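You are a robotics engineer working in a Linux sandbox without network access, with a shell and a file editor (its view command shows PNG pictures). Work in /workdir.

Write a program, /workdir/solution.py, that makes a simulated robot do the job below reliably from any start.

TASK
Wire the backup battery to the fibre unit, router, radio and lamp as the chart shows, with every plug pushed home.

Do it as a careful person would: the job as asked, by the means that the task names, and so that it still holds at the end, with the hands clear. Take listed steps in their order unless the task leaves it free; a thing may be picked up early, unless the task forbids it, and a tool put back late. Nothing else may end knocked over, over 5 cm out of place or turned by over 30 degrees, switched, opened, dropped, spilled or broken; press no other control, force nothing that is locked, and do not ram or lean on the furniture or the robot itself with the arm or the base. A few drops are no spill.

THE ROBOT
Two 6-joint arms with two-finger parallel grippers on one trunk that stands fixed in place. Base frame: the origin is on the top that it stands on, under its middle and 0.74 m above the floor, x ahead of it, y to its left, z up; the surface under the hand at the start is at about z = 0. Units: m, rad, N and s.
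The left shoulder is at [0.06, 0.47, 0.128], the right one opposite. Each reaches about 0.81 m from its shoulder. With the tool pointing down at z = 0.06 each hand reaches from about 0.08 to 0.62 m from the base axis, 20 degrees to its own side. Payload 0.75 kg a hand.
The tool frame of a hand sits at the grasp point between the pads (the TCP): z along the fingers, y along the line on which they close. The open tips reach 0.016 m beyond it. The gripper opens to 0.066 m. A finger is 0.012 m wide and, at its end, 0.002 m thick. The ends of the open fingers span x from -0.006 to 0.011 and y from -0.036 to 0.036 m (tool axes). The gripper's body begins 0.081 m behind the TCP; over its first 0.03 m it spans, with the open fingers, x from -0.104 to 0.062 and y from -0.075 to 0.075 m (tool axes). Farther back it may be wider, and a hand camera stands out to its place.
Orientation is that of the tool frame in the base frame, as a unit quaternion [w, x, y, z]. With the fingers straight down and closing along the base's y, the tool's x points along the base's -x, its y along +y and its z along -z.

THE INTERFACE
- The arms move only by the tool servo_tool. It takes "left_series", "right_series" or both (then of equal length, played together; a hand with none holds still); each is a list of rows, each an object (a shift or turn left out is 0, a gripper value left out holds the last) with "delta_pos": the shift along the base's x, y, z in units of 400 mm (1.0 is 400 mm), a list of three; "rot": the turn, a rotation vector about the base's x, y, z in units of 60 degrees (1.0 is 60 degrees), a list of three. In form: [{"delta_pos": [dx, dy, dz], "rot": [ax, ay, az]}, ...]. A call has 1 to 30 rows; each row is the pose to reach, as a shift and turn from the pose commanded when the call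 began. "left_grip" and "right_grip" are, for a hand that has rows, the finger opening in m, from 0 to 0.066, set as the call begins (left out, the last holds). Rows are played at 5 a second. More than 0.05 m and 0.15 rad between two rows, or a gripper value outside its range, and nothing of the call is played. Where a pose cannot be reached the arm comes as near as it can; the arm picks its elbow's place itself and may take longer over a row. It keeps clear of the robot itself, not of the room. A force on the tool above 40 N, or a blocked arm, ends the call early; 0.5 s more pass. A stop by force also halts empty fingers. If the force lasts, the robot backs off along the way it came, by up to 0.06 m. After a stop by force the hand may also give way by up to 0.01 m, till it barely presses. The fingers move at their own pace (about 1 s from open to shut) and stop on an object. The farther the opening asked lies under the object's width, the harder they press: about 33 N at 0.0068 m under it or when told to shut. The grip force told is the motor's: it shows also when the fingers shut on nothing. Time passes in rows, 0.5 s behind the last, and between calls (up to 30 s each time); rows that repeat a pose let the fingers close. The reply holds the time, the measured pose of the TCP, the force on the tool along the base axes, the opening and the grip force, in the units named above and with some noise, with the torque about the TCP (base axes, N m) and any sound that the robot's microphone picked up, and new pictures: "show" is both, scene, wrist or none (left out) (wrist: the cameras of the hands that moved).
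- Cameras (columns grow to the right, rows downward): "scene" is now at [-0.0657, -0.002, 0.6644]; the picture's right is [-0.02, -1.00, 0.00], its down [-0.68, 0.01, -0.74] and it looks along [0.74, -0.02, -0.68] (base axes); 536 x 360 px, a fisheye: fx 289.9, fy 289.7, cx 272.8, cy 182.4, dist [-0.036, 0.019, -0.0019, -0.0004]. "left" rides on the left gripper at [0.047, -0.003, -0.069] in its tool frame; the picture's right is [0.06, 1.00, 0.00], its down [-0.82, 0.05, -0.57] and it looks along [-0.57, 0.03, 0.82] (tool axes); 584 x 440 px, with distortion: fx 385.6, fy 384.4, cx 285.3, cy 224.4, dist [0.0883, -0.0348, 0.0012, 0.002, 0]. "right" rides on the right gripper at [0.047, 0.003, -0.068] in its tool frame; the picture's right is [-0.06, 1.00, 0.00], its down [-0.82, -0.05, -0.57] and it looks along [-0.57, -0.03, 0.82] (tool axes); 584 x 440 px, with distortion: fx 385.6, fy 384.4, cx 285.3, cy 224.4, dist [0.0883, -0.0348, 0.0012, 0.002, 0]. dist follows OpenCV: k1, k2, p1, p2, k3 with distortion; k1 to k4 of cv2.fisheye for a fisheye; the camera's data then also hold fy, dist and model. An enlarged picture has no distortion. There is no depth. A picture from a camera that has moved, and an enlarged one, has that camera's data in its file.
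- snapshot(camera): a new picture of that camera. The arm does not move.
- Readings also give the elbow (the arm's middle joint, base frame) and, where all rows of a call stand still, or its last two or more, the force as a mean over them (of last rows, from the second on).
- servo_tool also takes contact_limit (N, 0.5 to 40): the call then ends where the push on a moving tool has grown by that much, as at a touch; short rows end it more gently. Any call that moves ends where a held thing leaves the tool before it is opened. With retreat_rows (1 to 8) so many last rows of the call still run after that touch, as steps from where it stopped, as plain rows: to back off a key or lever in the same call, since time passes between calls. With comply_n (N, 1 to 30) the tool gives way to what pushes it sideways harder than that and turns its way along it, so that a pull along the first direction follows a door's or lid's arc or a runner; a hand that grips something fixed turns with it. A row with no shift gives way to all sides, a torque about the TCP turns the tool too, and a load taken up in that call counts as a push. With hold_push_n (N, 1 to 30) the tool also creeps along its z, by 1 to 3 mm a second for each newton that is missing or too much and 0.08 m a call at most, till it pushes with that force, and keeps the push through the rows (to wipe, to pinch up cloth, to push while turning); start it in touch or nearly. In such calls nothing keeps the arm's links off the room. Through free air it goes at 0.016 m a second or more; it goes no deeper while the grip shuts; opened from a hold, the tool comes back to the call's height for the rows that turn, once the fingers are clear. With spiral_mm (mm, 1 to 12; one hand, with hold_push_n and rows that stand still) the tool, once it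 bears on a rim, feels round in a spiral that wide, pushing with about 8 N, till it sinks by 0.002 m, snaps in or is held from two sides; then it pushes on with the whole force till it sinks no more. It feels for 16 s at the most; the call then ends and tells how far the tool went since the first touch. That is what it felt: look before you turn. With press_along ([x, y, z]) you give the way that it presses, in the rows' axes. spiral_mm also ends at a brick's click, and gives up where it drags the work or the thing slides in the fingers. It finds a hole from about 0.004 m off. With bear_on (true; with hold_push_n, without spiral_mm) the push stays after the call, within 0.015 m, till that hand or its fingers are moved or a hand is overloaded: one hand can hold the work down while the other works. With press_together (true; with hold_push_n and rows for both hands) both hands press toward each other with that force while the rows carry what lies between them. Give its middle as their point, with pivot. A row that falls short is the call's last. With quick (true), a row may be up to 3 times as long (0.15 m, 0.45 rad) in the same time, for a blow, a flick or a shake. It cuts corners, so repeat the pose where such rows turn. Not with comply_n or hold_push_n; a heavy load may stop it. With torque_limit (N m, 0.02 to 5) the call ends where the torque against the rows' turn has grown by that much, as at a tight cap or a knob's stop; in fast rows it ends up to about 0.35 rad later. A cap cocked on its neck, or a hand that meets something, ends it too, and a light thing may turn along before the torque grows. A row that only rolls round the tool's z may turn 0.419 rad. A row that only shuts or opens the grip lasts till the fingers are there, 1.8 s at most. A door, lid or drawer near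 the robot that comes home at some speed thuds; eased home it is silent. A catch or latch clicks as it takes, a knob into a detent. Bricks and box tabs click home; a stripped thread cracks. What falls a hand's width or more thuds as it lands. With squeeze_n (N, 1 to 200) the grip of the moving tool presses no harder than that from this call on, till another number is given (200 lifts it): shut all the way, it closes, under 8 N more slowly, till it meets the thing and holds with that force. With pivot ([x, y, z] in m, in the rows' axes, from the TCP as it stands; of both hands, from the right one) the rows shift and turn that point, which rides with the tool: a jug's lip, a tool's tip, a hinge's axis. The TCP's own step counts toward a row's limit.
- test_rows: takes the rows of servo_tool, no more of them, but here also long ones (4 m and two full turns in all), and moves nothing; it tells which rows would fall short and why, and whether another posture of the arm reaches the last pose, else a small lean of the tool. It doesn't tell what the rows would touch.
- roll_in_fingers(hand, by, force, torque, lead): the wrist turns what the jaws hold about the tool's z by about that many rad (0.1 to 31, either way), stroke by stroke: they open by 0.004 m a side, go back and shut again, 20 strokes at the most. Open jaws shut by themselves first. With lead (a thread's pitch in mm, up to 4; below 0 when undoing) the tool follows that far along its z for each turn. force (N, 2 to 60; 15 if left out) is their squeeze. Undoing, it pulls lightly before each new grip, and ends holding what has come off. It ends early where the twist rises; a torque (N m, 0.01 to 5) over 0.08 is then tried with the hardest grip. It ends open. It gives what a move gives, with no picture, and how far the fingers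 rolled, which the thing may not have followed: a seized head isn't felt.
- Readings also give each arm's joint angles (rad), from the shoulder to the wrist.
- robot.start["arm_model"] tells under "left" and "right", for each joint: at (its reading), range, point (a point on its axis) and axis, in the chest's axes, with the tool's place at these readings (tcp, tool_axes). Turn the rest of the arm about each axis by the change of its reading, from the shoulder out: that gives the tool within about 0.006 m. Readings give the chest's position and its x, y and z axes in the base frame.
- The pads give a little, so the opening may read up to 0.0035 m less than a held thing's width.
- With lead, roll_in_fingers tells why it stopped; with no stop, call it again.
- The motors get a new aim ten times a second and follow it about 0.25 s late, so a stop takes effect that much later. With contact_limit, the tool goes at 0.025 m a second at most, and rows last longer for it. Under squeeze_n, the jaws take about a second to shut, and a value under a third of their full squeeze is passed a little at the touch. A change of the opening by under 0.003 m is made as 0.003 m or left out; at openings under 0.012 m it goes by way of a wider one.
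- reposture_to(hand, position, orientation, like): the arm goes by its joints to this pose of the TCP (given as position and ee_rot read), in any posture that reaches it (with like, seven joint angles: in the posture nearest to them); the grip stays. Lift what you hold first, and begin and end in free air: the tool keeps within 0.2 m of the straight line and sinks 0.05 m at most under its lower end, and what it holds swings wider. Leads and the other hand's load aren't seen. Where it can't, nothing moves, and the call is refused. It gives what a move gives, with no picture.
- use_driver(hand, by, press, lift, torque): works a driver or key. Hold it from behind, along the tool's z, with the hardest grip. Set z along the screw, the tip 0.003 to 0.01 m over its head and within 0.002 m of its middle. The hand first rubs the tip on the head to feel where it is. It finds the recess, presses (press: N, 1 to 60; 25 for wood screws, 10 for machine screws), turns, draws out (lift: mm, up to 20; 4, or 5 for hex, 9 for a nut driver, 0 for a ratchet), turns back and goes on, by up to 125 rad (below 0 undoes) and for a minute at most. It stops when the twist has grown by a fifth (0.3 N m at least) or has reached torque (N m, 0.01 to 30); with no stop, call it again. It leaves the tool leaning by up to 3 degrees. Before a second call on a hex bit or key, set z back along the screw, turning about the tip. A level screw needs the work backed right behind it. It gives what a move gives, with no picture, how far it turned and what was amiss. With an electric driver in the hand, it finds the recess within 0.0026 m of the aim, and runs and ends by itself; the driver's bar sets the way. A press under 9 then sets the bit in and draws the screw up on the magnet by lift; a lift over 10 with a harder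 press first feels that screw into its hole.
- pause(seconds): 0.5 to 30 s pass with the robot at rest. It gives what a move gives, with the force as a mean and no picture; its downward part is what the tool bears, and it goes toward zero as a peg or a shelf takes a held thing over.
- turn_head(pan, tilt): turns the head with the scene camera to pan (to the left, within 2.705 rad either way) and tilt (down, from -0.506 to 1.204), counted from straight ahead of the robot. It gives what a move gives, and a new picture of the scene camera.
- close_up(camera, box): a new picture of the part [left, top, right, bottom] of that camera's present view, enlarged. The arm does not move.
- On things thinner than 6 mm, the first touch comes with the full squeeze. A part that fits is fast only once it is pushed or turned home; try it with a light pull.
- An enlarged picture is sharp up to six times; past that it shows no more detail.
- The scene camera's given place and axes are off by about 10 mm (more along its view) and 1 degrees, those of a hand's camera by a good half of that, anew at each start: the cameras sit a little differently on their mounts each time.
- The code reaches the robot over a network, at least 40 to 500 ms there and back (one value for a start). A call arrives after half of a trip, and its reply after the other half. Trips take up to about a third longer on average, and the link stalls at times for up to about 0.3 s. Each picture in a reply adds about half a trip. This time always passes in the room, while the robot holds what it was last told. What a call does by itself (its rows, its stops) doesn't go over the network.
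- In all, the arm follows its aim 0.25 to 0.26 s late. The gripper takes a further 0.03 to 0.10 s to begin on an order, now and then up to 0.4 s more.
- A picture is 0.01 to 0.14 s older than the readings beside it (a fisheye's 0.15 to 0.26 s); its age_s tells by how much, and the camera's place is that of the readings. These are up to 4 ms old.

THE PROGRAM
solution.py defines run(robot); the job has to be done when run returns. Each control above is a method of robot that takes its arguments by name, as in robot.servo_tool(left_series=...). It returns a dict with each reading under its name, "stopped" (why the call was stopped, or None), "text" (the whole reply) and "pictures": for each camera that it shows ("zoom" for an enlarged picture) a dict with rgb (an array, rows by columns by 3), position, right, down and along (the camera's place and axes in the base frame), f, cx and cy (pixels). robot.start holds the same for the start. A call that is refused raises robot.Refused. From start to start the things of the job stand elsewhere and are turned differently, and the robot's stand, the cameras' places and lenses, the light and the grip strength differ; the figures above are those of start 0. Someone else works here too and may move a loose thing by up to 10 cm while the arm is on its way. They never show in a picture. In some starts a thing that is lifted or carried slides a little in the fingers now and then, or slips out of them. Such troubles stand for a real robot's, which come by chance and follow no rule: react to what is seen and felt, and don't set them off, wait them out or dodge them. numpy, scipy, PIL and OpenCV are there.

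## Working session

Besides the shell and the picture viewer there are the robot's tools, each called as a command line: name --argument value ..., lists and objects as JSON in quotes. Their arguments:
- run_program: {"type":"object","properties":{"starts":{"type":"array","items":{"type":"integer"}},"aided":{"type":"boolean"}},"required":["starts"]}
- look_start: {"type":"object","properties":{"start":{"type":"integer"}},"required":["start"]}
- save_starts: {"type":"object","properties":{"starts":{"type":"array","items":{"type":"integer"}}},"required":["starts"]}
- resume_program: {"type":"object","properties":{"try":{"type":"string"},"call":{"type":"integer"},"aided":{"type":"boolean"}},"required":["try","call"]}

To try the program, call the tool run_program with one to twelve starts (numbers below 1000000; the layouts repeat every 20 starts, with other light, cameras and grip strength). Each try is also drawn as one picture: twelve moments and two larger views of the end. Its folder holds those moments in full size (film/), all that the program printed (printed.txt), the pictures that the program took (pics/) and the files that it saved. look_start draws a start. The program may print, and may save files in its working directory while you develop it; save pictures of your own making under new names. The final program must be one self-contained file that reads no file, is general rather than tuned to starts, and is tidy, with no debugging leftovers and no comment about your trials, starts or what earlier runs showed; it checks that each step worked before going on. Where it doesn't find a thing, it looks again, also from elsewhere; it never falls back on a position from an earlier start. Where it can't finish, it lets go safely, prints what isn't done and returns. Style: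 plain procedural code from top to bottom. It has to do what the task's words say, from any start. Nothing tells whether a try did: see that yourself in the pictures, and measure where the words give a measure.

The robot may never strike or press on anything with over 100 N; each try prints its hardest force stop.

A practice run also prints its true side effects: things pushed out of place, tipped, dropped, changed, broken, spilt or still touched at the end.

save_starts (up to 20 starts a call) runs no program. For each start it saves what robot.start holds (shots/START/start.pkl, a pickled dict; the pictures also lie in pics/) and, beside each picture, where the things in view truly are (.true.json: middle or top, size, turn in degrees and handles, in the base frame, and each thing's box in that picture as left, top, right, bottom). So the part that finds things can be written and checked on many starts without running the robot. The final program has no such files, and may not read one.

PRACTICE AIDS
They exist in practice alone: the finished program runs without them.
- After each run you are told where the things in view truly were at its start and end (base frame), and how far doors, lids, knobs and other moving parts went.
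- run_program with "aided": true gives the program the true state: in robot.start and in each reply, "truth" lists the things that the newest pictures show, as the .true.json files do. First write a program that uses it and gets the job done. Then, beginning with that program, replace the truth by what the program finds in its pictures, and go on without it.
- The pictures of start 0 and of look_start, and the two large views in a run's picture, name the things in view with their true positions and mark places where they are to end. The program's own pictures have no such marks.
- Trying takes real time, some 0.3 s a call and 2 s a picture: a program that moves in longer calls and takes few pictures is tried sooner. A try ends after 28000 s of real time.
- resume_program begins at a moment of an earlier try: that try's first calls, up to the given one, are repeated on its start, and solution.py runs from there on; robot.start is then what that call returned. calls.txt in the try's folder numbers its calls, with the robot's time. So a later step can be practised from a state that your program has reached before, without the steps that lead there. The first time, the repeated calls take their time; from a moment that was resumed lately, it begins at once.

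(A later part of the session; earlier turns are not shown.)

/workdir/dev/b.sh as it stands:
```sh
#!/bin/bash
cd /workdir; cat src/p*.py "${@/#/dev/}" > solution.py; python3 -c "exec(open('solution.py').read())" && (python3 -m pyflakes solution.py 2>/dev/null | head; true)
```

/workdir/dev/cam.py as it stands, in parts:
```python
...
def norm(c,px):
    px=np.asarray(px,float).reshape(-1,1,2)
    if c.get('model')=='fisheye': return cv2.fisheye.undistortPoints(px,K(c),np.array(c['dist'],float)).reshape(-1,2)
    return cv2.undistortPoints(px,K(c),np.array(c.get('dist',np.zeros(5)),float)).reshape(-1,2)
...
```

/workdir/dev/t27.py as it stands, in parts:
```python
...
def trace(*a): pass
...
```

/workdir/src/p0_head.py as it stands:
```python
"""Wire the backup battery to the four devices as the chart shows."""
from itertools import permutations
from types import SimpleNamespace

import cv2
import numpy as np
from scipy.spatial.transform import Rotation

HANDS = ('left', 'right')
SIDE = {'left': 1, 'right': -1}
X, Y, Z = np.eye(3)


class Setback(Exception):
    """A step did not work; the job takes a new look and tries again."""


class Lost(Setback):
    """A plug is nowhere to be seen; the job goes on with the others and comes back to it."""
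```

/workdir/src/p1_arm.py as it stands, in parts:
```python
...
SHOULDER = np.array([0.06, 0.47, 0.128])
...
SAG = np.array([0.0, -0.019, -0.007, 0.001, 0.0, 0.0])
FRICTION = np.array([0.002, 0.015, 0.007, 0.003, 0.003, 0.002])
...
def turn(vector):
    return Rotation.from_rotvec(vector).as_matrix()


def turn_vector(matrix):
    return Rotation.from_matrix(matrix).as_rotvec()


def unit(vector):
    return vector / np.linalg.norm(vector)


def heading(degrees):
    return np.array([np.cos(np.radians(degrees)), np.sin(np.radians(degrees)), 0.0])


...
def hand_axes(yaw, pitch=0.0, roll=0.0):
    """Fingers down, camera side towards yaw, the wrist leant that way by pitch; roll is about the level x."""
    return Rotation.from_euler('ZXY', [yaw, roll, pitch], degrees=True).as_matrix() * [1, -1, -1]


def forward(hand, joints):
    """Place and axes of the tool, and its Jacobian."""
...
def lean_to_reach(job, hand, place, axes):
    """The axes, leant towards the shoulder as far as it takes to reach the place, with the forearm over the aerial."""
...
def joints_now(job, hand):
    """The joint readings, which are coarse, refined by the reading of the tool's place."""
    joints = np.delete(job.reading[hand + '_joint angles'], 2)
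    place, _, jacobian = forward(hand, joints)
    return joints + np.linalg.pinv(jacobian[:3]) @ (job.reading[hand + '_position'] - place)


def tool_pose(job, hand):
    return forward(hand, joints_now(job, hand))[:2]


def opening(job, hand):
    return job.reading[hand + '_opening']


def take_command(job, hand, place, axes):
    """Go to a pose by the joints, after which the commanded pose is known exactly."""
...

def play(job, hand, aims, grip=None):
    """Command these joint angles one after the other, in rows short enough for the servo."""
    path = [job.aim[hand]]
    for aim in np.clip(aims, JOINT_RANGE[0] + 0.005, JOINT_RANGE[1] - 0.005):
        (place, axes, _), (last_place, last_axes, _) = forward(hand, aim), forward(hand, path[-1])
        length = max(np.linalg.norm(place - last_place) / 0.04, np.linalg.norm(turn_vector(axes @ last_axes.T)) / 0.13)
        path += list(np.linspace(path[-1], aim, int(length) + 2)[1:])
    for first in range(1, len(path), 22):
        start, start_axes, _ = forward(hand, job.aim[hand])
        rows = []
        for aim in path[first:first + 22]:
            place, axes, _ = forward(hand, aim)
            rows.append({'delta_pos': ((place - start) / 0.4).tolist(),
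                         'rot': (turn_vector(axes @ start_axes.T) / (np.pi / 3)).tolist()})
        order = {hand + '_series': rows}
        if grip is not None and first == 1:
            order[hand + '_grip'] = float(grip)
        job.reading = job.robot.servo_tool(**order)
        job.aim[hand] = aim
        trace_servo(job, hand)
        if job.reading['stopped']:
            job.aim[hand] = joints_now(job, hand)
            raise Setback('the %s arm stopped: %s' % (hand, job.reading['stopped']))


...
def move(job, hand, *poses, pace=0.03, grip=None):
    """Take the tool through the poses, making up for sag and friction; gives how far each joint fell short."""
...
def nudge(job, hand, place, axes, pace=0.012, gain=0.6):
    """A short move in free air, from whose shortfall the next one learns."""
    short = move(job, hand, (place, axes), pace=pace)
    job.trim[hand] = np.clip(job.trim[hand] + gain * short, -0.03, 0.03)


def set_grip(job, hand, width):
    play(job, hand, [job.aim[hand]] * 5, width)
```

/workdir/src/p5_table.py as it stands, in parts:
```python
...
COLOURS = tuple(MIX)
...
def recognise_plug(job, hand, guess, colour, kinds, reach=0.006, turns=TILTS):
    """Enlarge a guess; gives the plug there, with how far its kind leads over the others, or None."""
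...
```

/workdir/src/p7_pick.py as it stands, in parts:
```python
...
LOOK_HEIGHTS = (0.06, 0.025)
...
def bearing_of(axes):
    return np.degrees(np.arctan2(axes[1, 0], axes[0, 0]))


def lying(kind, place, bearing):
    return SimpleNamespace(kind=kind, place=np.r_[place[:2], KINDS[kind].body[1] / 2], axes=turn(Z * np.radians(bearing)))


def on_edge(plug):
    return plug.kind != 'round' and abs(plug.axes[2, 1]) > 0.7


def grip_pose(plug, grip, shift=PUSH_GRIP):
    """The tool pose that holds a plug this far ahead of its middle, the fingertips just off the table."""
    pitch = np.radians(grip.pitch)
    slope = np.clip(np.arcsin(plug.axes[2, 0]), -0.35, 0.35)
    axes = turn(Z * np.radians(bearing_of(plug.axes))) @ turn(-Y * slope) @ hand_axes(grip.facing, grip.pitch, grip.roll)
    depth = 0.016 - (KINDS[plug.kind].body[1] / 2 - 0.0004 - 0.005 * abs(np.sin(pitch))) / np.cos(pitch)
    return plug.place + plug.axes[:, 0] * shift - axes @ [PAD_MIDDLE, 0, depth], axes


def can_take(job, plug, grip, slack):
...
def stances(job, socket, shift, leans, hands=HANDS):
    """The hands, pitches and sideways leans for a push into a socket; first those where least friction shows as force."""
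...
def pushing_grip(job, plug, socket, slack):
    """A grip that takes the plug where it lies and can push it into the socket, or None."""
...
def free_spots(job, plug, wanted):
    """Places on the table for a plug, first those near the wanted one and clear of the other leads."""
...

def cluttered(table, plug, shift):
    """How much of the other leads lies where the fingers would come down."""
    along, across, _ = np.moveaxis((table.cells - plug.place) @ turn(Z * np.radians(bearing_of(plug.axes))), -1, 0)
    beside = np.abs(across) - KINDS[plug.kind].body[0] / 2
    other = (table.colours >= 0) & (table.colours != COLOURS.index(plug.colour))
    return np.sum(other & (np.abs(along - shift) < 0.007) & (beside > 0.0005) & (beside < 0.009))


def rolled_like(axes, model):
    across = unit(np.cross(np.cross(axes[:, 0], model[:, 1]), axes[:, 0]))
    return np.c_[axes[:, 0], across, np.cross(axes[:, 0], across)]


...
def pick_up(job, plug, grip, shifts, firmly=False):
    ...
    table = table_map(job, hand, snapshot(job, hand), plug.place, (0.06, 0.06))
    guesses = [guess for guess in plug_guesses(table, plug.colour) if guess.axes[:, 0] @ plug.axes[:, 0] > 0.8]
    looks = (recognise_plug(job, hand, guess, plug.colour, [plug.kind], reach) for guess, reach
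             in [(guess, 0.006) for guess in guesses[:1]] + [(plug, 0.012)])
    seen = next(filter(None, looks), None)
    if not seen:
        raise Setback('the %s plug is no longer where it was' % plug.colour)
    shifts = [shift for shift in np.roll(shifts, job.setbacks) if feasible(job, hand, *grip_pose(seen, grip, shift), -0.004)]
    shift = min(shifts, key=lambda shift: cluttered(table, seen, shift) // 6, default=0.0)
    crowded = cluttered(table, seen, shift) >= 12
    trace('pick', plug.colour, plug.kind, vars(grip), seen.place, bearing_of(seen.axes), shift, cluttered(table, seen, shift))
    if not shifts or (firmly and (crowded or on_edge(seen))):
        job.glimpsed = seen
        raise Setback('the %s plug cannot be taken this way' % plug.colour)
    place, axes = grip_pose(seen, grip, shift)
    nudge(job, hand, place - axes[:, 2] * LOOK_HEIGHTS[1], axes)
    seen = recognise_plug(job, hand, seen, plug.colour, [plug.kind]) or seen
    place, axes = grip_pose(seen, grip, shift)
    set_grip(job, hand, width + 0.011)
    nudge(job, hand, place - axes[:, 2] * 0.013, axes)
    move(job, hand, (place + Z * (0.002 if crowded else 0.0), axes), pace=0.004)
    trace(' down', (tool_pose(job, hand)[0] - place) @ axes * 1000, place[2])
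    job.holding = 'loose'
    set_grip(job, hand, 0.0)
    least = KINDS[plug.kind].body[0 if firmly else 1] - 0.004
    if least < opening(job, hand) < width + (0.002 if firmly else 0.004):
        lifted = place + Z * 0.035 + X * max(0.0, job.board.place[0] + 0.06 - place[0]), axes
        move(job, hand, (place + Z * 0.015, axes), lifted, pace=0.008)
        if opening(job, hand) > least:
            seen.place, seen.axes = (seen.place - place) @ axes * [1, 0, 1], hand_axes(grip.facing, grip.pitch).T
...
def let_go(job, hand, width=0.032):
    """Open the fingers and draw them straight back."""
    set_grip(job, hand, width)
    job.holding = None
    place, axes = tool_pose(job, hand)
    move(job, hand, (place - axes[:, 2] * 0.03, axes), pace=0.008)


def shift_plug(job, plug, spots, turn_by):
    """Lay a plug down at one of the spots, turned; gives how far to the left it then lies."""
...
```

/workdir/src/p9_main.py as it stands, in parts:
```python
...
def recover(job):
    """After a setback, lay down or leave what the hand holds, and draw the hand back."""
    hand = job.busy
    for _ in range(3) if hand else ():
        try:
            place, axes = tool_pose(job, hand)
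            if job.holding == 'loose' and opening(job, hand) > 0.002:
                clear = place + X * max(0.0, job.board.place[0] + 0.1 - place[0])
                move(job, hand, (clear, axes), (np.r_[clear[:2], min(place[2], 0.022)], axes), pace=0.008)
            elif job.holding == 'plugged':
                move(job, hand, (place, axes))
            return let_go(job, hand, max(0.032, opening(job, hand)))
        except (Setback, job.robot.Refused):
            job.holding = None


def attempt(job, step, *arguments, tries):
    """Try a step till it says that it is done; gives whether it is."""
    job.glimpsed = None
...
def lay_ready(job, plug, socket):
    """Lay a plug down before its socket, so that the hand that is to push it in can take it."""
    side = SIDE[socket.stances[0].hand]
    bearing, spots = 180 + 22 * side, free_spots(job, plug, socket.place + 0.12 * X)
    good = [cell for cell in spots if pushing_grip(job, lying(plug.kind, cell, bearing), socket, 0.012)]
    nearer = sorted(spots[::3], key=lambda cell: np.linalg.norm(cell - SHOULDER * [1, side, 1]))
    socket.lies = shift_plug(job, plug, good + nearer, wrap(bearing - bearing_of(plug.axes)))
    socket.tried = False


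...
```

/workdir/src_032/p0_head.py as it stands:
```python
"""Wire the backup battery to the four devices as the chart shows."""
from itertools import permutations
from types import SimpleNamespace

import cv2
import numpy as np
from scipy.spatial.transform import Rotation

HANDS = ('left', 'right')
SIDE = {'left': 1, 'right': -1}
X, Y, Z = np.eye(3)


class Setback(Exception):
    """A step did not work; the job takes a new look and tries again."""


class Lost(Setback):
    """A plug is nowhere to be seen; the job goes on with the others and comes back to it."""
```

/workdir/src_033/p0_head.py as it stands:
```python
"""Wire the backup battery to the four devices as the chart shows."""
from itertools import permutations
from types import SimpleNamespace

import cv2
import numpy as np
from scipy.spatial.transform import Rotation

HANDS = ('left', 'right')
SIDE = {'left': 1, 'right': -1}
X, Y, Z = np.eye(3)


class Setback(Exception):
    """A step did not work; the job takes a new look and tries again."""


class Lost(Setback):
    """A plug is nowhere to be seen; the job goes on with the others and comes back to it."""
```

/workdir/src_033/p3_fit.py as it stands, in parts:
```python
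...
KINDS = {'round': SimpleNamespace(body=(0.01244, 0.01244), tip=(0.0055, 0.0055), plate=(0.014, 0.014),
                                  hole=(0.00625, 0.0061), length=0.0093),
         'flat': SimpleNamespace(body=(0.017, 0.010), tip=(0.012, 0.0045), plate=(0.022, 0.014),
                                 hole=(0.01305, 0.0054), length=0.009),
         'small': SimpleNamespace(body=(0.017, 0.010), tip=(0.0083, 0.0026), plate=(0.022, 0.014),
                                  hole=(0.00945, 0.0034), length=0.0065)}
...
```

```bash
cd /workdir && cat > dev/se.py <<'E'
# offset between expected and true pose per servo call (trim taken out), rotation in tool frame
import sys,glob,numpy as np
exec(open('/workdir/src/p0_head.py').read()+open('/workdir/src/p1_arm.py').read())
d=np.loadtxt(glob.glob('/workdir/runs/%s*/servo.txt'%sys.argv[1])[0])
np.set_printoptions(precision=1,suppress=True,linewidth=200)
for r in d[(d[:,0]>=int(sys.argv[2]))&(d[:,0]<=int(sys.argv[3]))][::int(sys.argv[4]) if len(sys.argv)>4 else 1]:
    h='left' if r[1]>0 else 'right'; aim,q,way=r[3:9],r[9:15],r[21:27]
    p,a,_=forward(h,q); pa,aa,_=forward(h,aim-SAG-FRICTION*way)
    print(int(r[0]),h[0],int(r[2]),'dp',(p-pa)*1000,'rot tool',np.degrees(turn_vector(aa.T@a)),'q6 %.1f'%q[5],'trim',r[27:33]*1000)
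E
python3 dev/se.py 034_start5 296 398 | cut -c1-150
```

```text
297 r 0 dp [ 48.2 -22.1   0.5] rot tool [0.9 2.4 5.2] q6 -2.3 trim [ 2.6  0.7 -4.4 -3.3  4.2  6.1]
300 r 0 dp [ 58.6 -26.7   2.2] rot tool [0.7 2.9 6.1] q6 -2.3 trim [ 2.6  0.7 -4.4 -3.3  4.2  6.1]
303 r 1 dp [ 72.1 -28.2   4.9] rot tool [1.7 3.7 6. ] q6 -2.3 trim [ 2.6  0.7 -4.4 -3.3  4.2  6.1]
306 r 0 dp [ 0.3 -0.4  1.4] rot tool [ 0.2 -0.2 -0.5] q6 -2.3 trim [ 2.6  0.7 -4.4 -3.3  4.2  6.1]
307 r 0 dp [1.1 0.2 6.6] rot tool [0.8 0.2 0. ] q6 -2.3 trim [ 2.6  0.7 -4.4 -3.3  4.2  6.1]
308 r 0 dp [0.4 2.9 7.2] rot tool [0.7 0.6 0.1] q6 -2.3 trim [ 2.6  0.7 -4.4 -3.3  4.2  6.1]
309 r 0 dp [2.4 1.5 9. ] rot tool [ 0.9  0.7 -0. ] q6 -2.6 trim [ 2.6  0.7 -4.4 -3.3  4.2  6.1]
312 r 0 dp [1.9 1.2 7.4] rot tool [ 0.9  0.7 -0. ] q6 -2.1 trim [ 2.6  0.7 -4.4 -3.3  4.2  6.1]
315 r 0 dp [0.9 1.8 8.3] rot tool [ 0.8  0.8 -0. ] q6 -1.1 trim [ 2.6  0.7 -4.4 -3.3  4.2  6.1]
318 r 0 dp [0.9 1.4 7.5] rot tool [0.7 0.8 0.1] q6 -1.1 trim [ 2.6  0.7 -4.4 -3.3  4.2  6.1]
319 r 0 dp [1.1 1.3 8.7] rot tool [ 0.9  0.8 -0.2] q6 -1.1 trim [ 2.6  0.7 -4.4 -3.3  4.2  6.1]
320 r 0 dp [1.4 1.5 9.7] rot tool [ 0.8  0.7 -0.1] q6 -2.1 trim [ 2.6  0.7 -4.4 -3.3  4.2  6.1]
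322 r 0 dp [0.4 1.6 4. ] rot tool [ 0.9  1.5 -0.3] q6 0.4 trim [ 2.6  0.7 -4.4 -3.3  4.2  6.1]
323 r 0 dp [1.3 1.4 8.1] rot tool [ 1.2  0.7 -0. ] q6 2.1 trim [ 2.6  0.7 -4.4 -3.3  4.2  6.1]
326 r 0 dp [0.7 2.2 7.2] rot tool [ 1.   0.6 -0. ] q6 2.2 trim [ 2.6  0.7 -4.4 -3.3  4.2  6.1]
328 r 0 dp [1.6 3.2 6.8] rot tool [ 0.9  0.7 -0. ] q6 2.2 trim [  4.2  -3.6  20.2 -13.1 -20.8   9. ]
329 r 0 dp [1.8 2.1 7.1] rot tool [ 1.2  0.8 -0. ] q6 2.2 trim [  4.2  -3.6  20.2 -13.1 -20.8   9. ]
330 r 0 dp [ 5.6  3.2 12.4] rot tool [0.4 1.2 0.2] q6 2.2 trim [  6.7  -7.1  30.  -20.  -30.   13.9]
331 r 0 dp [ 3.7  3.5 13.4] rot tool [ 0.2  1.  -0.1] q6 2.2 trim [  6.7  -7.1  30.  -20.  -30.   13.9]
332 r 0 dp [ 5.   2.5 12.9] rot tool [0.3 1.1 0.2] q6 2.2 trim [  6.7  -7.1  30.  -20.  -30.   13.9]
333 r 0 dp [1.8 2.3 6.6] rot tool [0.8 0.6 0. ] q6 2.2 trim [  6.7  -7.1  30.  -20.  -30.   13.9]
334 r 0 dp [ 2.4  4.4 12. ] rot tool [0.9 0.3 0.2] q6 -0.1 trim [  6.7  -7.1  30.  -20.  -30.   13.9]
335 r 0 dp [ 1.8  3.7 11.8] rot tool [1.1 0.7 0.5] q6 -2.1 trim [  6.7  -7.1  30.  -20.  -30.   13.9]
338 r 0 dp [2.5 1.2 9.2] rot tool [0.8 0.6 0.1] q6 -2.1 trim [  6.7  -7.1  30.  -20.  -30.   13.9]
340 r 0 dp [-0.8  1.6  3.1] rot tool [ 0.9  1.7 -0.6] q6 0.3 trim [  6.7  -7.1  30.  -20.  -30.   13.9]
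341 r 0 dp [0.2 2.3 7.8] rot tool [ 0.9  0.9 -0.1] q6 2.2 trim [  6.7  -7.1  30.  -20.  -30.   13.9]
344 r 0 dp [0.7 1.5 7.5] rot tool [ 1.3  0.7 -0. ] q6 2.2 trim [  6.7  -7.1  30.  -20.  -30.   13.9]
346 r 0 dp [1.6 3.1 7.3] rot tool [ 1.   1.  -0.1] q6 2.2 trim [  7.5  -6.1  30.  -23.1 -30.   15.3]
347 r 0 dp [0.4 2.5 8.6] rot tool [ 1.   0.9 -0.1] q6 2.2 trim [  7.5  -6.1  30.  -23.1 -30.   15.3]
348 r 0 dp [ 1.8  3.3 13.9] rot tool [0.6 1.3 0. ] q6 2.2 trim [  6.7  -3.   30.  -24.2 -30.   15.9]
349 r 0 dp [ 1.2  3.4 10.5] rot tool [ 0.7  1.3 -0.1] q6 2.2 trim [  6.7  -3.   30.  -24.2 -30.   15.9]
350 r 1 dp [ 0.6  1.4 -9.9] rot tool [ 1.3  0.4 -0.3] q6 2.2 trim [  6.7  -3.   30.  -24.2 -30.   15.9]
351 r 0 dp [ 6.6  3.9 21.5] rot tool [-2.3  1.4 -0. ] q6 2.2 trim [  6.7  -3.   30.  -24.2 -30.   15.9]
352 r 0 dp [5.  0.6 8.8] rot tool [-1.   0.9  0. ] q6 2.2 trim [  6.7  -3.   30.  -24.2 -30.   15.9]
353 r 0 dp [3.5 4.2 9.3] rot tool [-1.1  0.9  0.2] q6 -0.3 trim [  6.7  -3.   30.  -24.2 -30.   15.9]
354 r 0 dp [ 4.   4.5 15.1] rot tool [-0.8  1.1  0.3] q6 -2.1 trim [  6.7  -3.   30.  -24.2 -30.   15.9]
357 r 0 dp [1.9 1.9 9.2] rot tool [-1.2  0.6  0.3] q6 -2.1 trim [  6.7  -3.   30.  -24.2 -30.   15.9]
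359 r 0 dp [2.3 4.  9.7] rot tool [-1.2  0.9  0.1] q6 0.3 trim [  6.7  -3.   30.  -24.2 -30.   15.9]
360 r 0 dp [1.8 3.3 7.7] rot tool [-1.1  1.1  0.1] q6 2.2 trim [  6.7  -3.   30.  -24.2 -30.   15.9]
363 r 0 dp [1.7 2.1 8. ] rot tool [-0.7  0.8 -0. ] q6 2.2 trim [  6.7  -3.   30.  -24.2 -30.   15.9]
365 r 0 dp [2.8 4.1 8.1] rot tool [-1.1  1.2 -0.1] q6 2.2 trim [  3.4   6.5  14.8 -12.4 -11.2   8.8]
366 r 0 dp [0.7 1.9 8.7] rot tool [-1.   0.6 -0.2] q6 2.2 trim [  3.4   6.5  14.8 -12.4 -11.2   8.8]
367 r 0 dp [ 5.4  3.5 14.5] rot tool [-1.6  1.3  0.1] q6 2.2 trim [-0.  13.4  4.2 -3.7 -1.9  4.3]
368 r 0 dp [ 5.9  4.1 12. ] rot tool [-1.6  1.4  0.1] q6 2.2 trim [-0.  13.4  4.2 -3.7 -1.9  4.3]
369 r 1 dp [  2.3   1.2 -10.6] rot tool [-0.8  0.8 -0.1] q6 2.2 trim [-0.  13.4  4.2 -3.7 -1.9  4.3]
370 r 0 dp [ 4.2  6.3 21.2] rot tool [-2.1  1.6 -0. ] q6 2.2 trim [-0.  13.4  4.2 -3.7 -1.9  4.3]
371 r 0 dp [2.4 3.  7.4] rot tool [-0.6  0.9 -0. ] q6 2.2 trim [-0.  13.4  4.2 -3.7 -1.9  4.3]
372 r 0 dp [1.9 2.  7.8] rot tool [-1.4  1.2  0.2] q6 -0.2 trim [-0.  13.4  4.2 -3.7 -1.9  4.3]
373 r 0 dp [2.6 3.1 9. ] rot tool [-1.2  0.7  0.1] q6 -2.1 trim [-0.  13.4  4.2 -3.7 -1.9  4.3]
376 r 0 dp [ 2.8  3.1 11. ] rot tool [-1.2  0.8  0.1] q6 -2.1 trim [-0.  13.4  4.2 -3.7 -1.9  4.3]
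378 r 0 dp [2.3 3.7 7.6] rot tool [-1.2  1.3 -0.3] q6 0.3 trim [-0.  13.4  4.2 -3.7 -1.9  4.3]
379 r 0 dp [3.6 2.  8.2] rot tool [-0.9  0.9 -0. ] q6 2.3 trim [-0.  13.4  4.2 -3.7 -1.9  4.3]
382 r 0 dp [1.8 2.7 8.7] rot tool [-0.9  0.9 -0. ] q6 2.3 trim [-0.  13.4  4.2 -3.7 -1.9  4.3]
384 r 0 dp [1.3 4.  9. ] rot tool [-0.8  1.1  0. ] q6 2.3 trim [-0.4 14.   4.  -2.3  1.6  1.9]
385 r 0 dp [1.9 2.  9.1] rot tool [-1.1  1.   0.3] q6 2.3 trim [-0.4 14.   4.  -2.3  1.6  1.9]
386 r 0 dp [3.1 2.2 9.2] rot tool [-1.3  0.9  0.2] q6 2.2 trim [ 0.1 17.8 -1.6 -2.   7.2 -2. ]
387 r 0 dp [3.3 1.8 7.6] rot tool [-1.2  0.7  0.2] q6 2.2 trim [ 0.1 17.8 -1.6 -2.   7.2 -2. ]
388 r 0 dp [3.1 2.2 6.8] rot tool [-1.2  0.7  0.3] q6 2.2 trim [ 0.1 17.8 -1.6 -2.   7.2 -2. ]
389 r 0 dp [1.3 3.4 7.8] rot tool [-1.1  1.3  0.3] q6 0.7 trim [ 0.1 17.8 -1.6 -2.   7.2 -2. ]
390 r 0 dp [ 3.6  5.5 19.1] rot tool [-2.1  0.4  0.3] q6 0.7 trim [ 0.1 17.8 -1.6 -2.   7.2 -2. ]
391 r 0 dp [ 4.2  4.7 19.1] rot tool [-1.9  0.2 -0. ] q6 0.7 trim [ 0.1 17.8 -1.6 -2.   7.2 -2. ]
392 r 0 dp [2.8 4.3 8.1] rot tool [-1.   0.9 -0. ] q6 0.7 trim [ 0.1 17.8 -1.6 -2.   7.2 -2. ]
393 r 0 dp [3.6 3.4 8.8] rot tool [-1.5  1.1  0.2] q6 -0.5 trim [ 0.1 17.8 -1.6 -2.   7.2 -2. ]
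394 r 0 dp [ 2.5  2.  10.5] rot tool [-1.4  0.8  0.3] q6 -1.8 trim [ 0.1 17.8 -1.6 -2.   7.2 -2. ]
395 r 0 dp [2.5 2.8 9.9] rot tool [-1.3  0.7  0.2] q6 -2.1 trim [ 0.1 17.8 -1.6 -2.   7.2 -2. ]
398 r 0 dp [2.1 1.5 7.6] rot tool [-1.4  1.1 -0. ] q6 -1.4 trim [ 0.1 17.8 -1.6 -2.   7.2 -2. ]
```

```bash
cd /workdir && python3 - <<'E'
p='src/p1_arm.py'; s=open(p).read()
s=s.replace("""            job.aim[hand] = joints_now(job, hand)
            raise Setback('the %s arm stopped: %s' % (hand, job.reading['stopped']))
""","""            job.aim[hand] = joints_now(job, hand) + SAG
            raise Setback('the %s arm stopped: %s' % (hand, job.reading['stopped']))
        if np.abs(joints_now(job, hand) - aim).max() > 0.4:
            job.aim[hand] = joints_now(job, hand)
            raise Setback('the %s arm does not follow' % hand)
""")
s=s.replace("""        length = max(np.linalg.norm(place - last_place) / 0.04, np.linalg.norm(turn_vector(axes @ last_axes.T)) / 0.13)
""","""        length = max(np.linalg.norm(place - last_place) / 0.04, np.linalg.norm(turn_vector(axes @ last_axes.T)) / 0.13,
                     np.abs(aim - path[-1]).max() / 0.25)
""")
open(p,'w').write(s)

p='src/p7_pick.py'; s=open(p).read()
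s=s.replace('''    place, axes = tool_pose(job, hand)
    move(job, hand, (place - axes[:, 2] * 0.03, axes), pace=0.008)
''','''    place, axes = tool_pose(job, hand)
    move(job, hand, (place - axes[:, 2] * 0.03, axes), pace=0.008)
    renew_command(job, hand)
''')
s=s.replace('''    slope = np.clip(np.arcsin(plug.axes[2, 0]), -0.35, 0.35)
    axes = turn(Z * np.radians(bearing_of(plug.axes))) @ turn(-Y * slope) @ hand_axes(grip.facing, grip.pitch, grip.roll)
''','''    slope = np.clip(np.arcsin(plug.axes[2, 0]), -0.35, 0.35)
    # A flat plug is met square to its sides, however it lies.
    twist = 0.0 if plug.kind == 'round' else np.clip(np.arctan(plug.axes[2, 1] / plug.axes[2, 2]), -0.35, 0.35) * (not on_edge(plug))
    axes = turn(Z * np.radians(bearing_of(plug.axes))) @ turn(-Y * slope) @ turn(X * twist)
    axes = axes @ hand_axes(grip.facing, grip.pitch, grip.roll)
''')
a=s.index('def cluttered('); b=s.index('def rolled_like(')
s=s[:a]+'''def cluttered(table, plug, shift, within):
    """How much of the other leads lies this near to the plug's left and right sides, where the fingers would come down."""
    along, across, _ = np.moveaxis((table.cells - plug.place) @ turn(Z * np.radians(bearing_of(plug.axes))), -1, 0)
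    beside = np.abs(across) - KINDS[plug.kind].body[0] / 2
    other = (table.colours >= 0) & (table.colours != COLOURS.index(plug.colour))
    near = other & (np.abs(along - shift) < 0.007) & (beside > 0.0005) & (beside < within)
    return np.array([np.sum(near & (across > 0)), np.sum(near & (across < 0))])


'''+s[b:]
a=s.index("    shift = min(shifts, key="); b=s.index("    trace(' down'")
s=s[:a]+'''    shift = min(shifts, key=lambda shift: cluttered(table, seen, shift, 0.009).sum() // 6, default=0.0)
    crowded = cluttered(table, seen, shift, 0.003).sum() >= 6
    trace('pick', plug.colour, plug.kind, vars(grip), seen.place, bearing_of(seen.axes), shift, cluttered(table, seen, shift, 0.009), cluttered(table, seen, shift, 0.003))
    if not shifts or (firmly and (crowded or on_edge(seen))):
        job.glimpsed = seen
        raise Setback('the %s plug cannot be taken this way' % plug.colour)
    # Where another lead is near, the finger comes down close to the plug and wedges the two apart.
    left, right = np.where(cluttered(table, seen, shift, 0.009) < 8, 0.0055, 0.0012)
    aside = heading(bearing_of(seen.axes) + 90) * (left - right) / 2
    place, axes = grip_pose(seen, grip, shift)
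    nudge(job, hand, place + aside - axes[:, 2] * LOOK_HEIGHTS[1], axes)
    seen = recognise_plug(job, hand, seen, plug.colour, [plug.kind]) or seen
    place, axes = grip_pose(seen, grip, shift)
    set_grip(job, hand, width + left + right)
    nudge(job, hand, place + aside - axes[:, 2] * 0.014, axes)
    move(job, hand, (place + aside + Z * (0.002 if crowded else 0.0), axes), pace=0.004)
'''+s[b:]
open(p,'w').write(s)

p='src/p1_arm.py'; s=open(p).read()
s=s.replace('''def play(job, hand, aims, grip=None):''','''def renew_command(job, hand):
    """A stop leaves the commanded pose a little unsure; in free air it is made known again."""
    place, axes, _ = forward(hand, job.aim[hand])
    take_command(job, hand, place, lean_to_reach(job, hand, place, axes))


def play(job, hand, aims, grip=None):''')
open(p,'w').write(s)

p='src/p9_main.py'; s=open(p).read()
s=s.replace('''            return let_go(job, hand, max(0.032, opening(job, hand)))
        except (Setback, job.robot.Refused):
            job.holding = None
''','''            return let_go(job, hand, max(0.032, opening(job, hand)))
        except (Setback, job.robot.Refused):
            job.holding = None
            if tool_pose(job, hand)[0][2] > 0.06:
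                with suppress(job.robot.Refused):
                    renew_command(job, hand)
''')
a=s.index("    side = SIDE[socket.stances[0].hand]"); b=s.index("    socket.lies = shift_plug(job, plug, good")
s=s[:a]+'''    side = SIDE[socket.stances[0].hand]
    bearing, shoulder, spots = 180 + 22 * side, SHOULDER * [1, side, 0], free_spots(job, plug, socket.place + 0.12 * X)
    # The lead may draw the plug off its spot, and turn it back.
    good = [cell for cell in spots if all(pushing_grip(job, lying(plug.kind, cell + 0.03 * unit(cell - shoulder), turned), socket, 0.012)
                                          for turned in (180, bearing))]
    nearer = sorted(spots[::3], key=lambda cell: np.linalg.norm(cell - shoulder))
'''+s[b:]
open(p,'w').write(s)
p='src/p0_head.py'; s=open(p).read()
s=s.replace("from itertools","from contextlib import suppress\nfrom itertools")
open(p,'w').write(s)
E
sed -n '/^def pick_up/,/^def let_go/p' src/p7_pick.py; python3 dev/t27.py | cut -c1-150
```

```text
def pick_up(job, plug, grip, shifts, firmly=False):
    """Take a plug off the table, where its sides are free; gives the pose it should have in the tool's frame."""
    hand, width = grip.hand, KINDS[plug.kind].body[0]
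    place, axes = grip_pose(plug, grip)
    travel(job, hand, place - axes[:, 2] * LOOK_HEIGHTS[0], axes, grip=0.05)
    table = table_map(job, hand, snapshot(job, hand), plug.place, (0.06, 0.06))
    guesses = [guess for guess in plug_guesses(table, plug.colour) if guess.axes[:, 0] @ plug.axes[:, 0] > 0.8]
    looks = (recognise_plug(job, hand, guess, plug.colour, [plug.kind], reach) for guess, reach
             in [(guess, 0.006) for guess in guesses[:1]] + [(plug, 0.012)])
    seen = next(filter(None, looks), None)
    if not seen:
        raise Setback('the %s plug is no longer where it was' % plug.colour)
    shifts = [shift for shift in np.roll(shifts, job.setbacks) if feasible(job, hand, *grip_pose(seen, grip, shift), -0.004)]
    shift = min(shifts, key=lambda shift: cluttered(table, seen, shift, 0.009).sum() // 6, default=0.0)
    crowded = cluttered(table, seen, shift, 0.003).sum() >= 6
    trace('pick', plug.colour, plug.kind, vars(grip), seen.place, bearing_of(seen.axes), shift, cluttered(table, seen, shift, 0.009), cluttered(table, seen, shift, 0.003))
    if not shifts or (firmly and (crowded or on_edge(seen))):
        job.glimpsed = seen
        raise Setback('the %s plug cannot be taken this way' % plug.colour)
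    # Where another lead is near, the finger comes down close to the plug and wedges the two apart.
    left, right = np.where(cluttered(table, seen, shift, 0.009) < 8, 0.0055, 0.0012)
    aside = heading(bearing_of(seen.axes) + 90) * (left - right) / 2
    place, axes = grip_pose(seen, grip, shift)
    nudge(job, hand, place + aside - axes[:, 2] * LOOK_HEIGHTS[1], axes)
    seen = recognise_plug(job, hand, seen, plug.colour, [plug.kind]) or seen
    place, axes = grip_pose(seen, grip, shift)
    set_grip(job, hand, width + left + right)
    nudge(job, hand, place + aside - axes[:, 2] * 0.014, axes)
    move(job, hand, (place + aside + Z * (0.002 if crowded else 0.0), axes), pace=0.004)
    trace(' down', (tool_pose(job, hand)[0] - place) @ axes * 1000, place[2])
    job.holding = 'loose'
    set_grip(job, hand, 0.0)
    least = KINDS[plug.kind].body[0 if firmly else 1] - 0.004
    if least < opening(job, hand) < width + (0.002 if firmly else 0.004):
        lifted = place + Z * 0.035 + X * max(0.0, job.board.place[0] + 0.06 - place[0]), axes
        move(job, hand, (place + Z * 0.015, axes), lifted, pace=0.008)
        if opening(job, hand) > least:
            seen.place, seen.axes = (seen.place - place) @ axes * [1, 0, 1], hand_axes(grip.facing, grip.pitch).T
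            return seen
    raise Setback('the fingers missed the %s plug' % plug.colour)


def let_go(job, hand, width=0.032):
12 V [0.494 0.064] 44 ['right', 180, 30, -10] -> [ 0.438 -0.101] 180 [10, 0] 0.9s
  direct {'hand': 'right', 'facing': 180, 'pitch': 18, 'roll': 0, 'lean': 0, 'cost': np.float64(32.753256085372726)}
  direct {'hand': 'left', 'facing': 180, 'pitch': 8, 'roll': 0, 'lean': 0, 'cost': np.float64(44.814852320214065)}
USB B [ 0.55 -0.1 ] 90 ['right', 0, 0, -10] -> [0.408 0.045] -136 [10, -20] 0.2s
  direct {'hand': 'left', 'facing': 180, 'pitch': 8, 'roll': 0, 'lean': 0, 'cost': np.float64(44.814852320214065)}
USB A [0.5 0.1] 90 ['left', 0, 10, 0] -> [ 0.408 -0.05 ] 175 [-10, 30] 0.5s
  direct {'hand': 'right', 'facing': 180, 'pitch': 11, 'roll': 0, 'lean': 0, 'cost': np.float64(38.35450944828515)}
9 V [0.55 0.05] 80 ['left', 0, 30, -10] -> [ 0.438 -0.046] 178 [10, 30] 1.3s
  direct {'hand': 'right', 'facing': 180, 'pitch': 18, 'roll': 10, 'lean': 0, 'cost': np.float64(30.519425386566965)}
9 V [0.55 0.05] -80 ['left', 0, -20, 10] -> [ 0.393 -0.016] 136 [0, 30] 1.2s
  direct {'hand': 'right', 'facing': 180, 'pitch': 18, 'roll': 10, 'lean': 0, 'cost': np.float64(30.519425386566965)}
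USB A [ 0.477 -0.103] -71 ['right', 0, 0, 0] -> [0.424 0.081] -180 [10, -20] 0.2s
  direct {'hand': 'left', 'facing': 180, 'pitch': 11, 'roll': 0, 'lean': 0, 'cost': np.float64(42.60099488906554)}
lamp [0.52  0.455] 79 ['left', 0, 0, 0] -> [0.439 0.324] -136 [0, 0] 0.8s
  direct {'hand': 'left', 'facing': 180, 'pitch': 22, 'roll': 0, 'lean': 0, 'cost': np.float64(30.433004121027942)}
router [ 0.44 -0.46] -99 ['right', 0, 0, 0] -> [ 0.439 -0.229] 136 [0, 0] 0.7s
  direct {'hand': 'right', 'facing': 180, 'pitch': 18, 'roll': 0, 'lean': 0, 'cost': np.float64(28.920246385183848)}
USB B [ 0.55 -0.05] -90 ['right', 0, 20, 10] -> [0.409 0.094] -175 [10, -20] 0.2s
  direct {'hand': 'left', 'facing': 180, 'pitch': 18, 'roll': 0, 'lean': 0, 'cost': np.float64(34.75669971088584)}
USB B [ 0.55 -0.05] 90 ['right', 0, -20, -10] -> [ 0.409 -0.011] -136 [0, 0] 0.4s
USB B [ 0.409 -0.011] -163 ['right', 0, 0, -10] -> [0.409 0.094] -157 [20, -20] 0.2s
  direct {'hand': 'left', 'facing': 180, 'pitch': 18, 'roll': 0, 'lean': 0, 'cost': np.float64(34.75669971088584)}
```

```bash
cd /workdir && dev/b.sh trace.py && cp -r src src_035
```

```text
(no output)
```

run_program --starts '[2,5,6,7,8,9]'

```text
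start 2: the program ran to its end; ended at 1972 s after 1175 calls; force stops 2, the hardest at 40 N; side effects: none; picture: runs/035_start2/film.png
truly, at the start (base frame, m): yellow lead middle [0.389, -0.006, 0.003]; yellow round plug middle [0.445, 0.232, 0.006], turned -14.0 degrees; yellow round plug middle [0.351, -0.249, 0.006], turned 171.0 degrees; blue lead middle [0.4, 0.02, 0.004]; blue round plug middle [0.385, -0.208, 0.006], turned 152.0 degrees; white lead middle [0.56, -0.055, 0.003]; white flat plug middle [0.547, -0.301, 0.005], turned 177.0 degrees; white small flat plug middle [0.573, 0.189, 0.005], turned -3.0 degrees; orange lead middle [0.471, -0.139, 0.003]; orange flat plug middle [0.496, -0.379, 0.005], turned 180.0 degrees
truly, at the end (base frame, m): yellow lead middle [0.441, -0.285, 0.018]; yellow round plug middle [0.329, -0.145, 0.042], turned 90.0 degrees; yellow round plug middle [0.329, -0.42, 0.042], turned 90.0 degrees; blue lead middle [0.369, -0.142, 0.012]; blue round plug middle [0.329, -0.095, 0.042], turned -90.0 degrees; blue round plug middle [0.425, -0.318, 0.006], turned -15.0 degrees; white lead middle [0.425, -0.003, 0.021]; white flat plug middle [0.33, -0.044, 0.042], turned 92.0 degrees; orange lead middle [0.423, 0.097, 0.017]; orange flat plug middle [0.343, -0.046, 0.011], turned -89.0 degrees
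Setback: the blue plug sits badly in the fingers
Setback: no loose orange plug is in sight
Not done: the plugs of USB B, USB A, 9 V, 12 V, router, fibre unit, radio, lamp

start 5: the program ran to its end; ended at 1313 s after 793 calls; force stops 1, the hardest at 40 N; side effects: none; picture: runs/035_start5/film.png
truly, at the start (base frame, m): yellow lead middle [0.406, -0.082, 0.003]; yellow round plug middle [0.427, 0.163, 0.006], turned -6.0 degrees; yellow round plug middle [0.379, -0.325, 0.006], turned 175.0 degrees; blue lead middle [0.394, -0.098, 0.003]; blue round plug middle [0.341, 0.13, 0.006], turned -3.0 degrees; blue round plug middle [0.44, -0.325, 0.006], turned 173.0 degrees; white lead middle [0.485, 0.011, 0.003]; white flat plug middle [0.498, -0.235, 0.005], turned -177.0 degrees; white small flat plug middle [0.471, 0.254, 0.005], turned 3.0 degrees; orange lead middle [0.36, 0.006, 0.003]; orange flat plug middle [0.332, -0.239, 0.005], turned 176.0 degrees; orange round plug middle [0.361, 0.251, 0.006], turned 10.0 degrees
truly, at the end (base frame, m): yellow lead middle [0.441, -0.277, 0.019]; yellow round plug middle [0.329, -0.42, 0.042], turned 90.0 degrees; blue lead middle [0.439, -0.224, 0.018]; white lead middle [0.453, 0.049, 0.018]; orange lead middle [0.442, 0.133, 0.023]; orange round plug middle [0.329, 0.275, 0.042], turned 90.0 degrees
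Setback: the yellow plug cannot be taken this way
Setback: the socket of the fibre unit is not in sight
All eight plugs are home.

start 6: the program ran to its end; ended at 1437 s after 910 calls; force stops 3, the hardest at 40 N; side effects: none; picture: runs/035_start6/film.png
truly, at the start (base frame, m): yellow lead middle [0.392, -0.022, 0.003]; yellow round plug middle [0.417, 0.222, 0.007], turned -1.0 degrees; yellow round plug middle [0.364, -0.267, 0.006], turned 174.0 degrees; blue lead middle [0.468, -0.048, 0.003]; blue round plug middle [0.494, 0.196, 0.006], turned -6.0 degrees; blue round plug middle [0.442, -0.293, 0.006], turned 174.0 degrees; white lead middle [0.55, 0.086, 0.003]; white flat plug middle [0.565, -0.159, 0.005], turned -176.0 degrees; white small flat plug middle [0.536, 0.33, 0.005], turned 4.0 degrees; orange lead middle [0.414, 0.138, 0.003]; orange flat plug middle [0.444, -0.105, 0.005], turned -173.0 degrees; orange round plug middle [0.384, 0.382, 0.006], turned 7.0 degrees
truly, at the end (base frame, m): yellow lead middle [0.389, -0.197, 0.02]; yellow round plug middle [0.329, -0.045, 0.042], turned 90.0 degrees; blue lead middle [0.436, -0.126, 0.017]; blue round plug middle [0.329, 0.005, 0.042], turned 89.0 degrees; white lead middle [0.453, 0.136, 0.019]; white flat plug middle [0.33, 0.054, 0.042], turned 87.0 degrees; orange lead middle [0.419, 0.206, 0.027]; orange flat plug middle [0.33, 0.105, 0.043], turned 90.0 degrees; orange round plug middle [0.329, 0.375, 0.042], turned 90.0 degrees
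Setback: the orange plug cannot be taken this way
Setback: the yellow plug cannot be taken this way
All eight plugs are home.

start 7: the program ran to its end; ended at 1461 s after 756 calls; force stops 1, the hardest at 40 N; side effects: none; picture: runs/035_start7/film.png
truly, at the start (base frame, m): yellow lead middle [0.418, -0.036, 0.003]; yellow round plug middle [0.376, 0.206, 0.006], turned 13.0 degrees; yellow round plug middle [0.455, -0.279, 0.006], turned -171.0 degrees; blue lead middle [0.478, 0.002, 0.003]; blue round plug middle [0.387, 0.231, 0.006], turned 31.0 degrees; blue round plug middle [0.54, -0.235, 0.006], turned -166.0 degrees; white lead middle [0.562, 0.078, 0.003]; white flat plug middle [0.559, -0.167, 0.005], turned 179.0 degrees; white small flat plug middle [0.566, 0.322, 0.005], turned -1.0 degrees; orange lead middle [0.452, 0.184, 0.003]; orange flat plug middle [0.496, -0.058, 0.006], turned -169.0 degrees; orange round plug middle [0.405, 0.425, 0.006], turned 11.0 degrees
truly, at the end (base frame, m): yellow lead middle [0.441, -0.186, 0.018]; yellow round plug middle [0.329, -0.045, 0.042], turned 89.0 degrees; blue lead middle [0.452, -0.094, 0.019]; blue round plug middle [0.33, 0.005, 0.042], turned 90.0 degrees; blue round plug middle [0.329, -0.175, 0.042], turned 89.0 degrees; white lead middle [0.452, 0.13, 0.021]; white small flat plug middle [0.331, 0.23, 0.043], turned 90.0 degrees; orange lead middle [0.439, 0.224, 0.021]; orange round plug middle [0.329, 0.375, 0.042], turned 90.0 degrees
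Setback: the left arm stopped: stopped in row 18 (left hand): the arm was blocked (forearm on something outside); the commanded pose is now the measured one
Setback: the socket of the USB B is not in sight
All eight plugs are home.

start 8: the program ran to its end; ended at 1395 s after 775 calls; force stops 1, the hardest at 40 N; side effects: none; picture: runs/035_start8/film.png
truly, at the start (base frame, m): yellow lead middle [0.359, -0.054, 0.003]; yellow round plug middle [0.369, 0.192, 0.006], turned -2.0 degrees; yellow round plug middle [0.35, -0.3, 0.006], turned 178.0 degrees; blue lead middle [0.409, -0.092, 0.003]; blue round plug middle [0.426, 0.153, 0.006], turned -4.0 degrees; blue round plug middle [0.392, -0.337, 0.006], turned 176.0 degrees; white lead middle [0.488, -0.021, 0.003]; white flat plug middle [0.534, -0.261, 0.005], turned -168.0 degrees; white small flat plug middle [0.435, 0.216, 0.005], turned 8.0 degrees; orange lead middle [0.497, 0.161, 0.003]; orange flat plug middle [0.422, -0.06, 0.005], turned 155.0 degrees; orange round plug middle [0.489, 0.401, 0.006], turned 9.0 degrees
truly, at the end (base frame, m): yellow lead middle [0.441, -0.178, 0.02]; yellow round plug middle [0.329, -0.32, 0.042], turned 90.0 degrees; blue lead middle [0.448, -0.105, 0.017]; white lead middle [0.451, 0.14, 0.019]; white small flat plug middle [0.331, 0.23, 0.042], turned 91.0 degrees; orange lead middle [0.441, 0.228, 0.022]; orange round plug middle [0.329, 0.375, 0.042], turned 90.0 degrees
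Setback: the orange plug sits badly in the fingers
Setback: the socket of the fibre unit is not in sight
All eight plugs are home.

start 9: the program ran to its end; ended at 1430 s after 865 calls; force stops 1, the hardest at 40 N; side effects: none; picture: runs/035_start9/film.png
truly, at the start (base frame, m): yellow lead middle [0.358, -0.08, 0.003]; yellow round plug middle [0.368, 0.166, 0.006], turned -2.0 degrees; yellow round plug middle [0.348, -0.325, 0.006], turned 178.0 degrees; blue lead middle [0.393, 0.135, 0.003]; blue round plug middle [0.433, 0.377, 0.006], turned -9.0 degrees; blue round plug middle [0.35, -0.107, 0.006], turned 168.0 degrees; white lead middle [0.463, 0.078, 0.003]; white flat plug middle [0.574, -0.139, 0.005], turned -151.0 degrees; white small flat plug middle [0.393, 0.305, 0.006], turned 13.0 degrees; orange lead middle [0.464, -0.026, 0.003]; orange flat plug middle [0.493, -0.27, 0.005], turned -174.0 degrees; orange round plug middle [0.43, 0.217, 0.006], turned 12.0 degrees
truly, at the end (base frame, m): yellow lead middle [0.44, -0.181, 0.018]; yellow round plug middle [0.329, -0.32, 0.042], turned 90.0 degrees; blue lead middle [0.452, -0.093, 0.02]; blue round plug middle [0.33, 0.005, 0.042], turned 90.0 degrees; blue round plug middle [0.329, -0.175, 0.042], turned 89.0 degrees; white lead middle [0.452, 0.147, 0.019]; white flat plug middle [0.33, 0.055, 0.042], turned 90.0 degrees; orange lead middle [0.442, 0.234, 0.023]; orange flat plug middle [0.33, 0.105, 0.043], turned 90.0 degrees; orange round plug middle [0.329, 0.375, 0.042], turned 90.0 degrees
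Setback: the orange plug sits badly in the fingers
Setback: the orange plug cannot be taken this way
Setback: the left arm stopped: stopped in row 3 (left hand): the force on the tool passed its limit at 40 N (the readings are from after the stop); the commanded pose is now the measured one
Setback: the left arm stopped: stopped in row 7 (left hand): the held thing left the tool; the commanded pose is now the measured one
All eight plugs are home.
```

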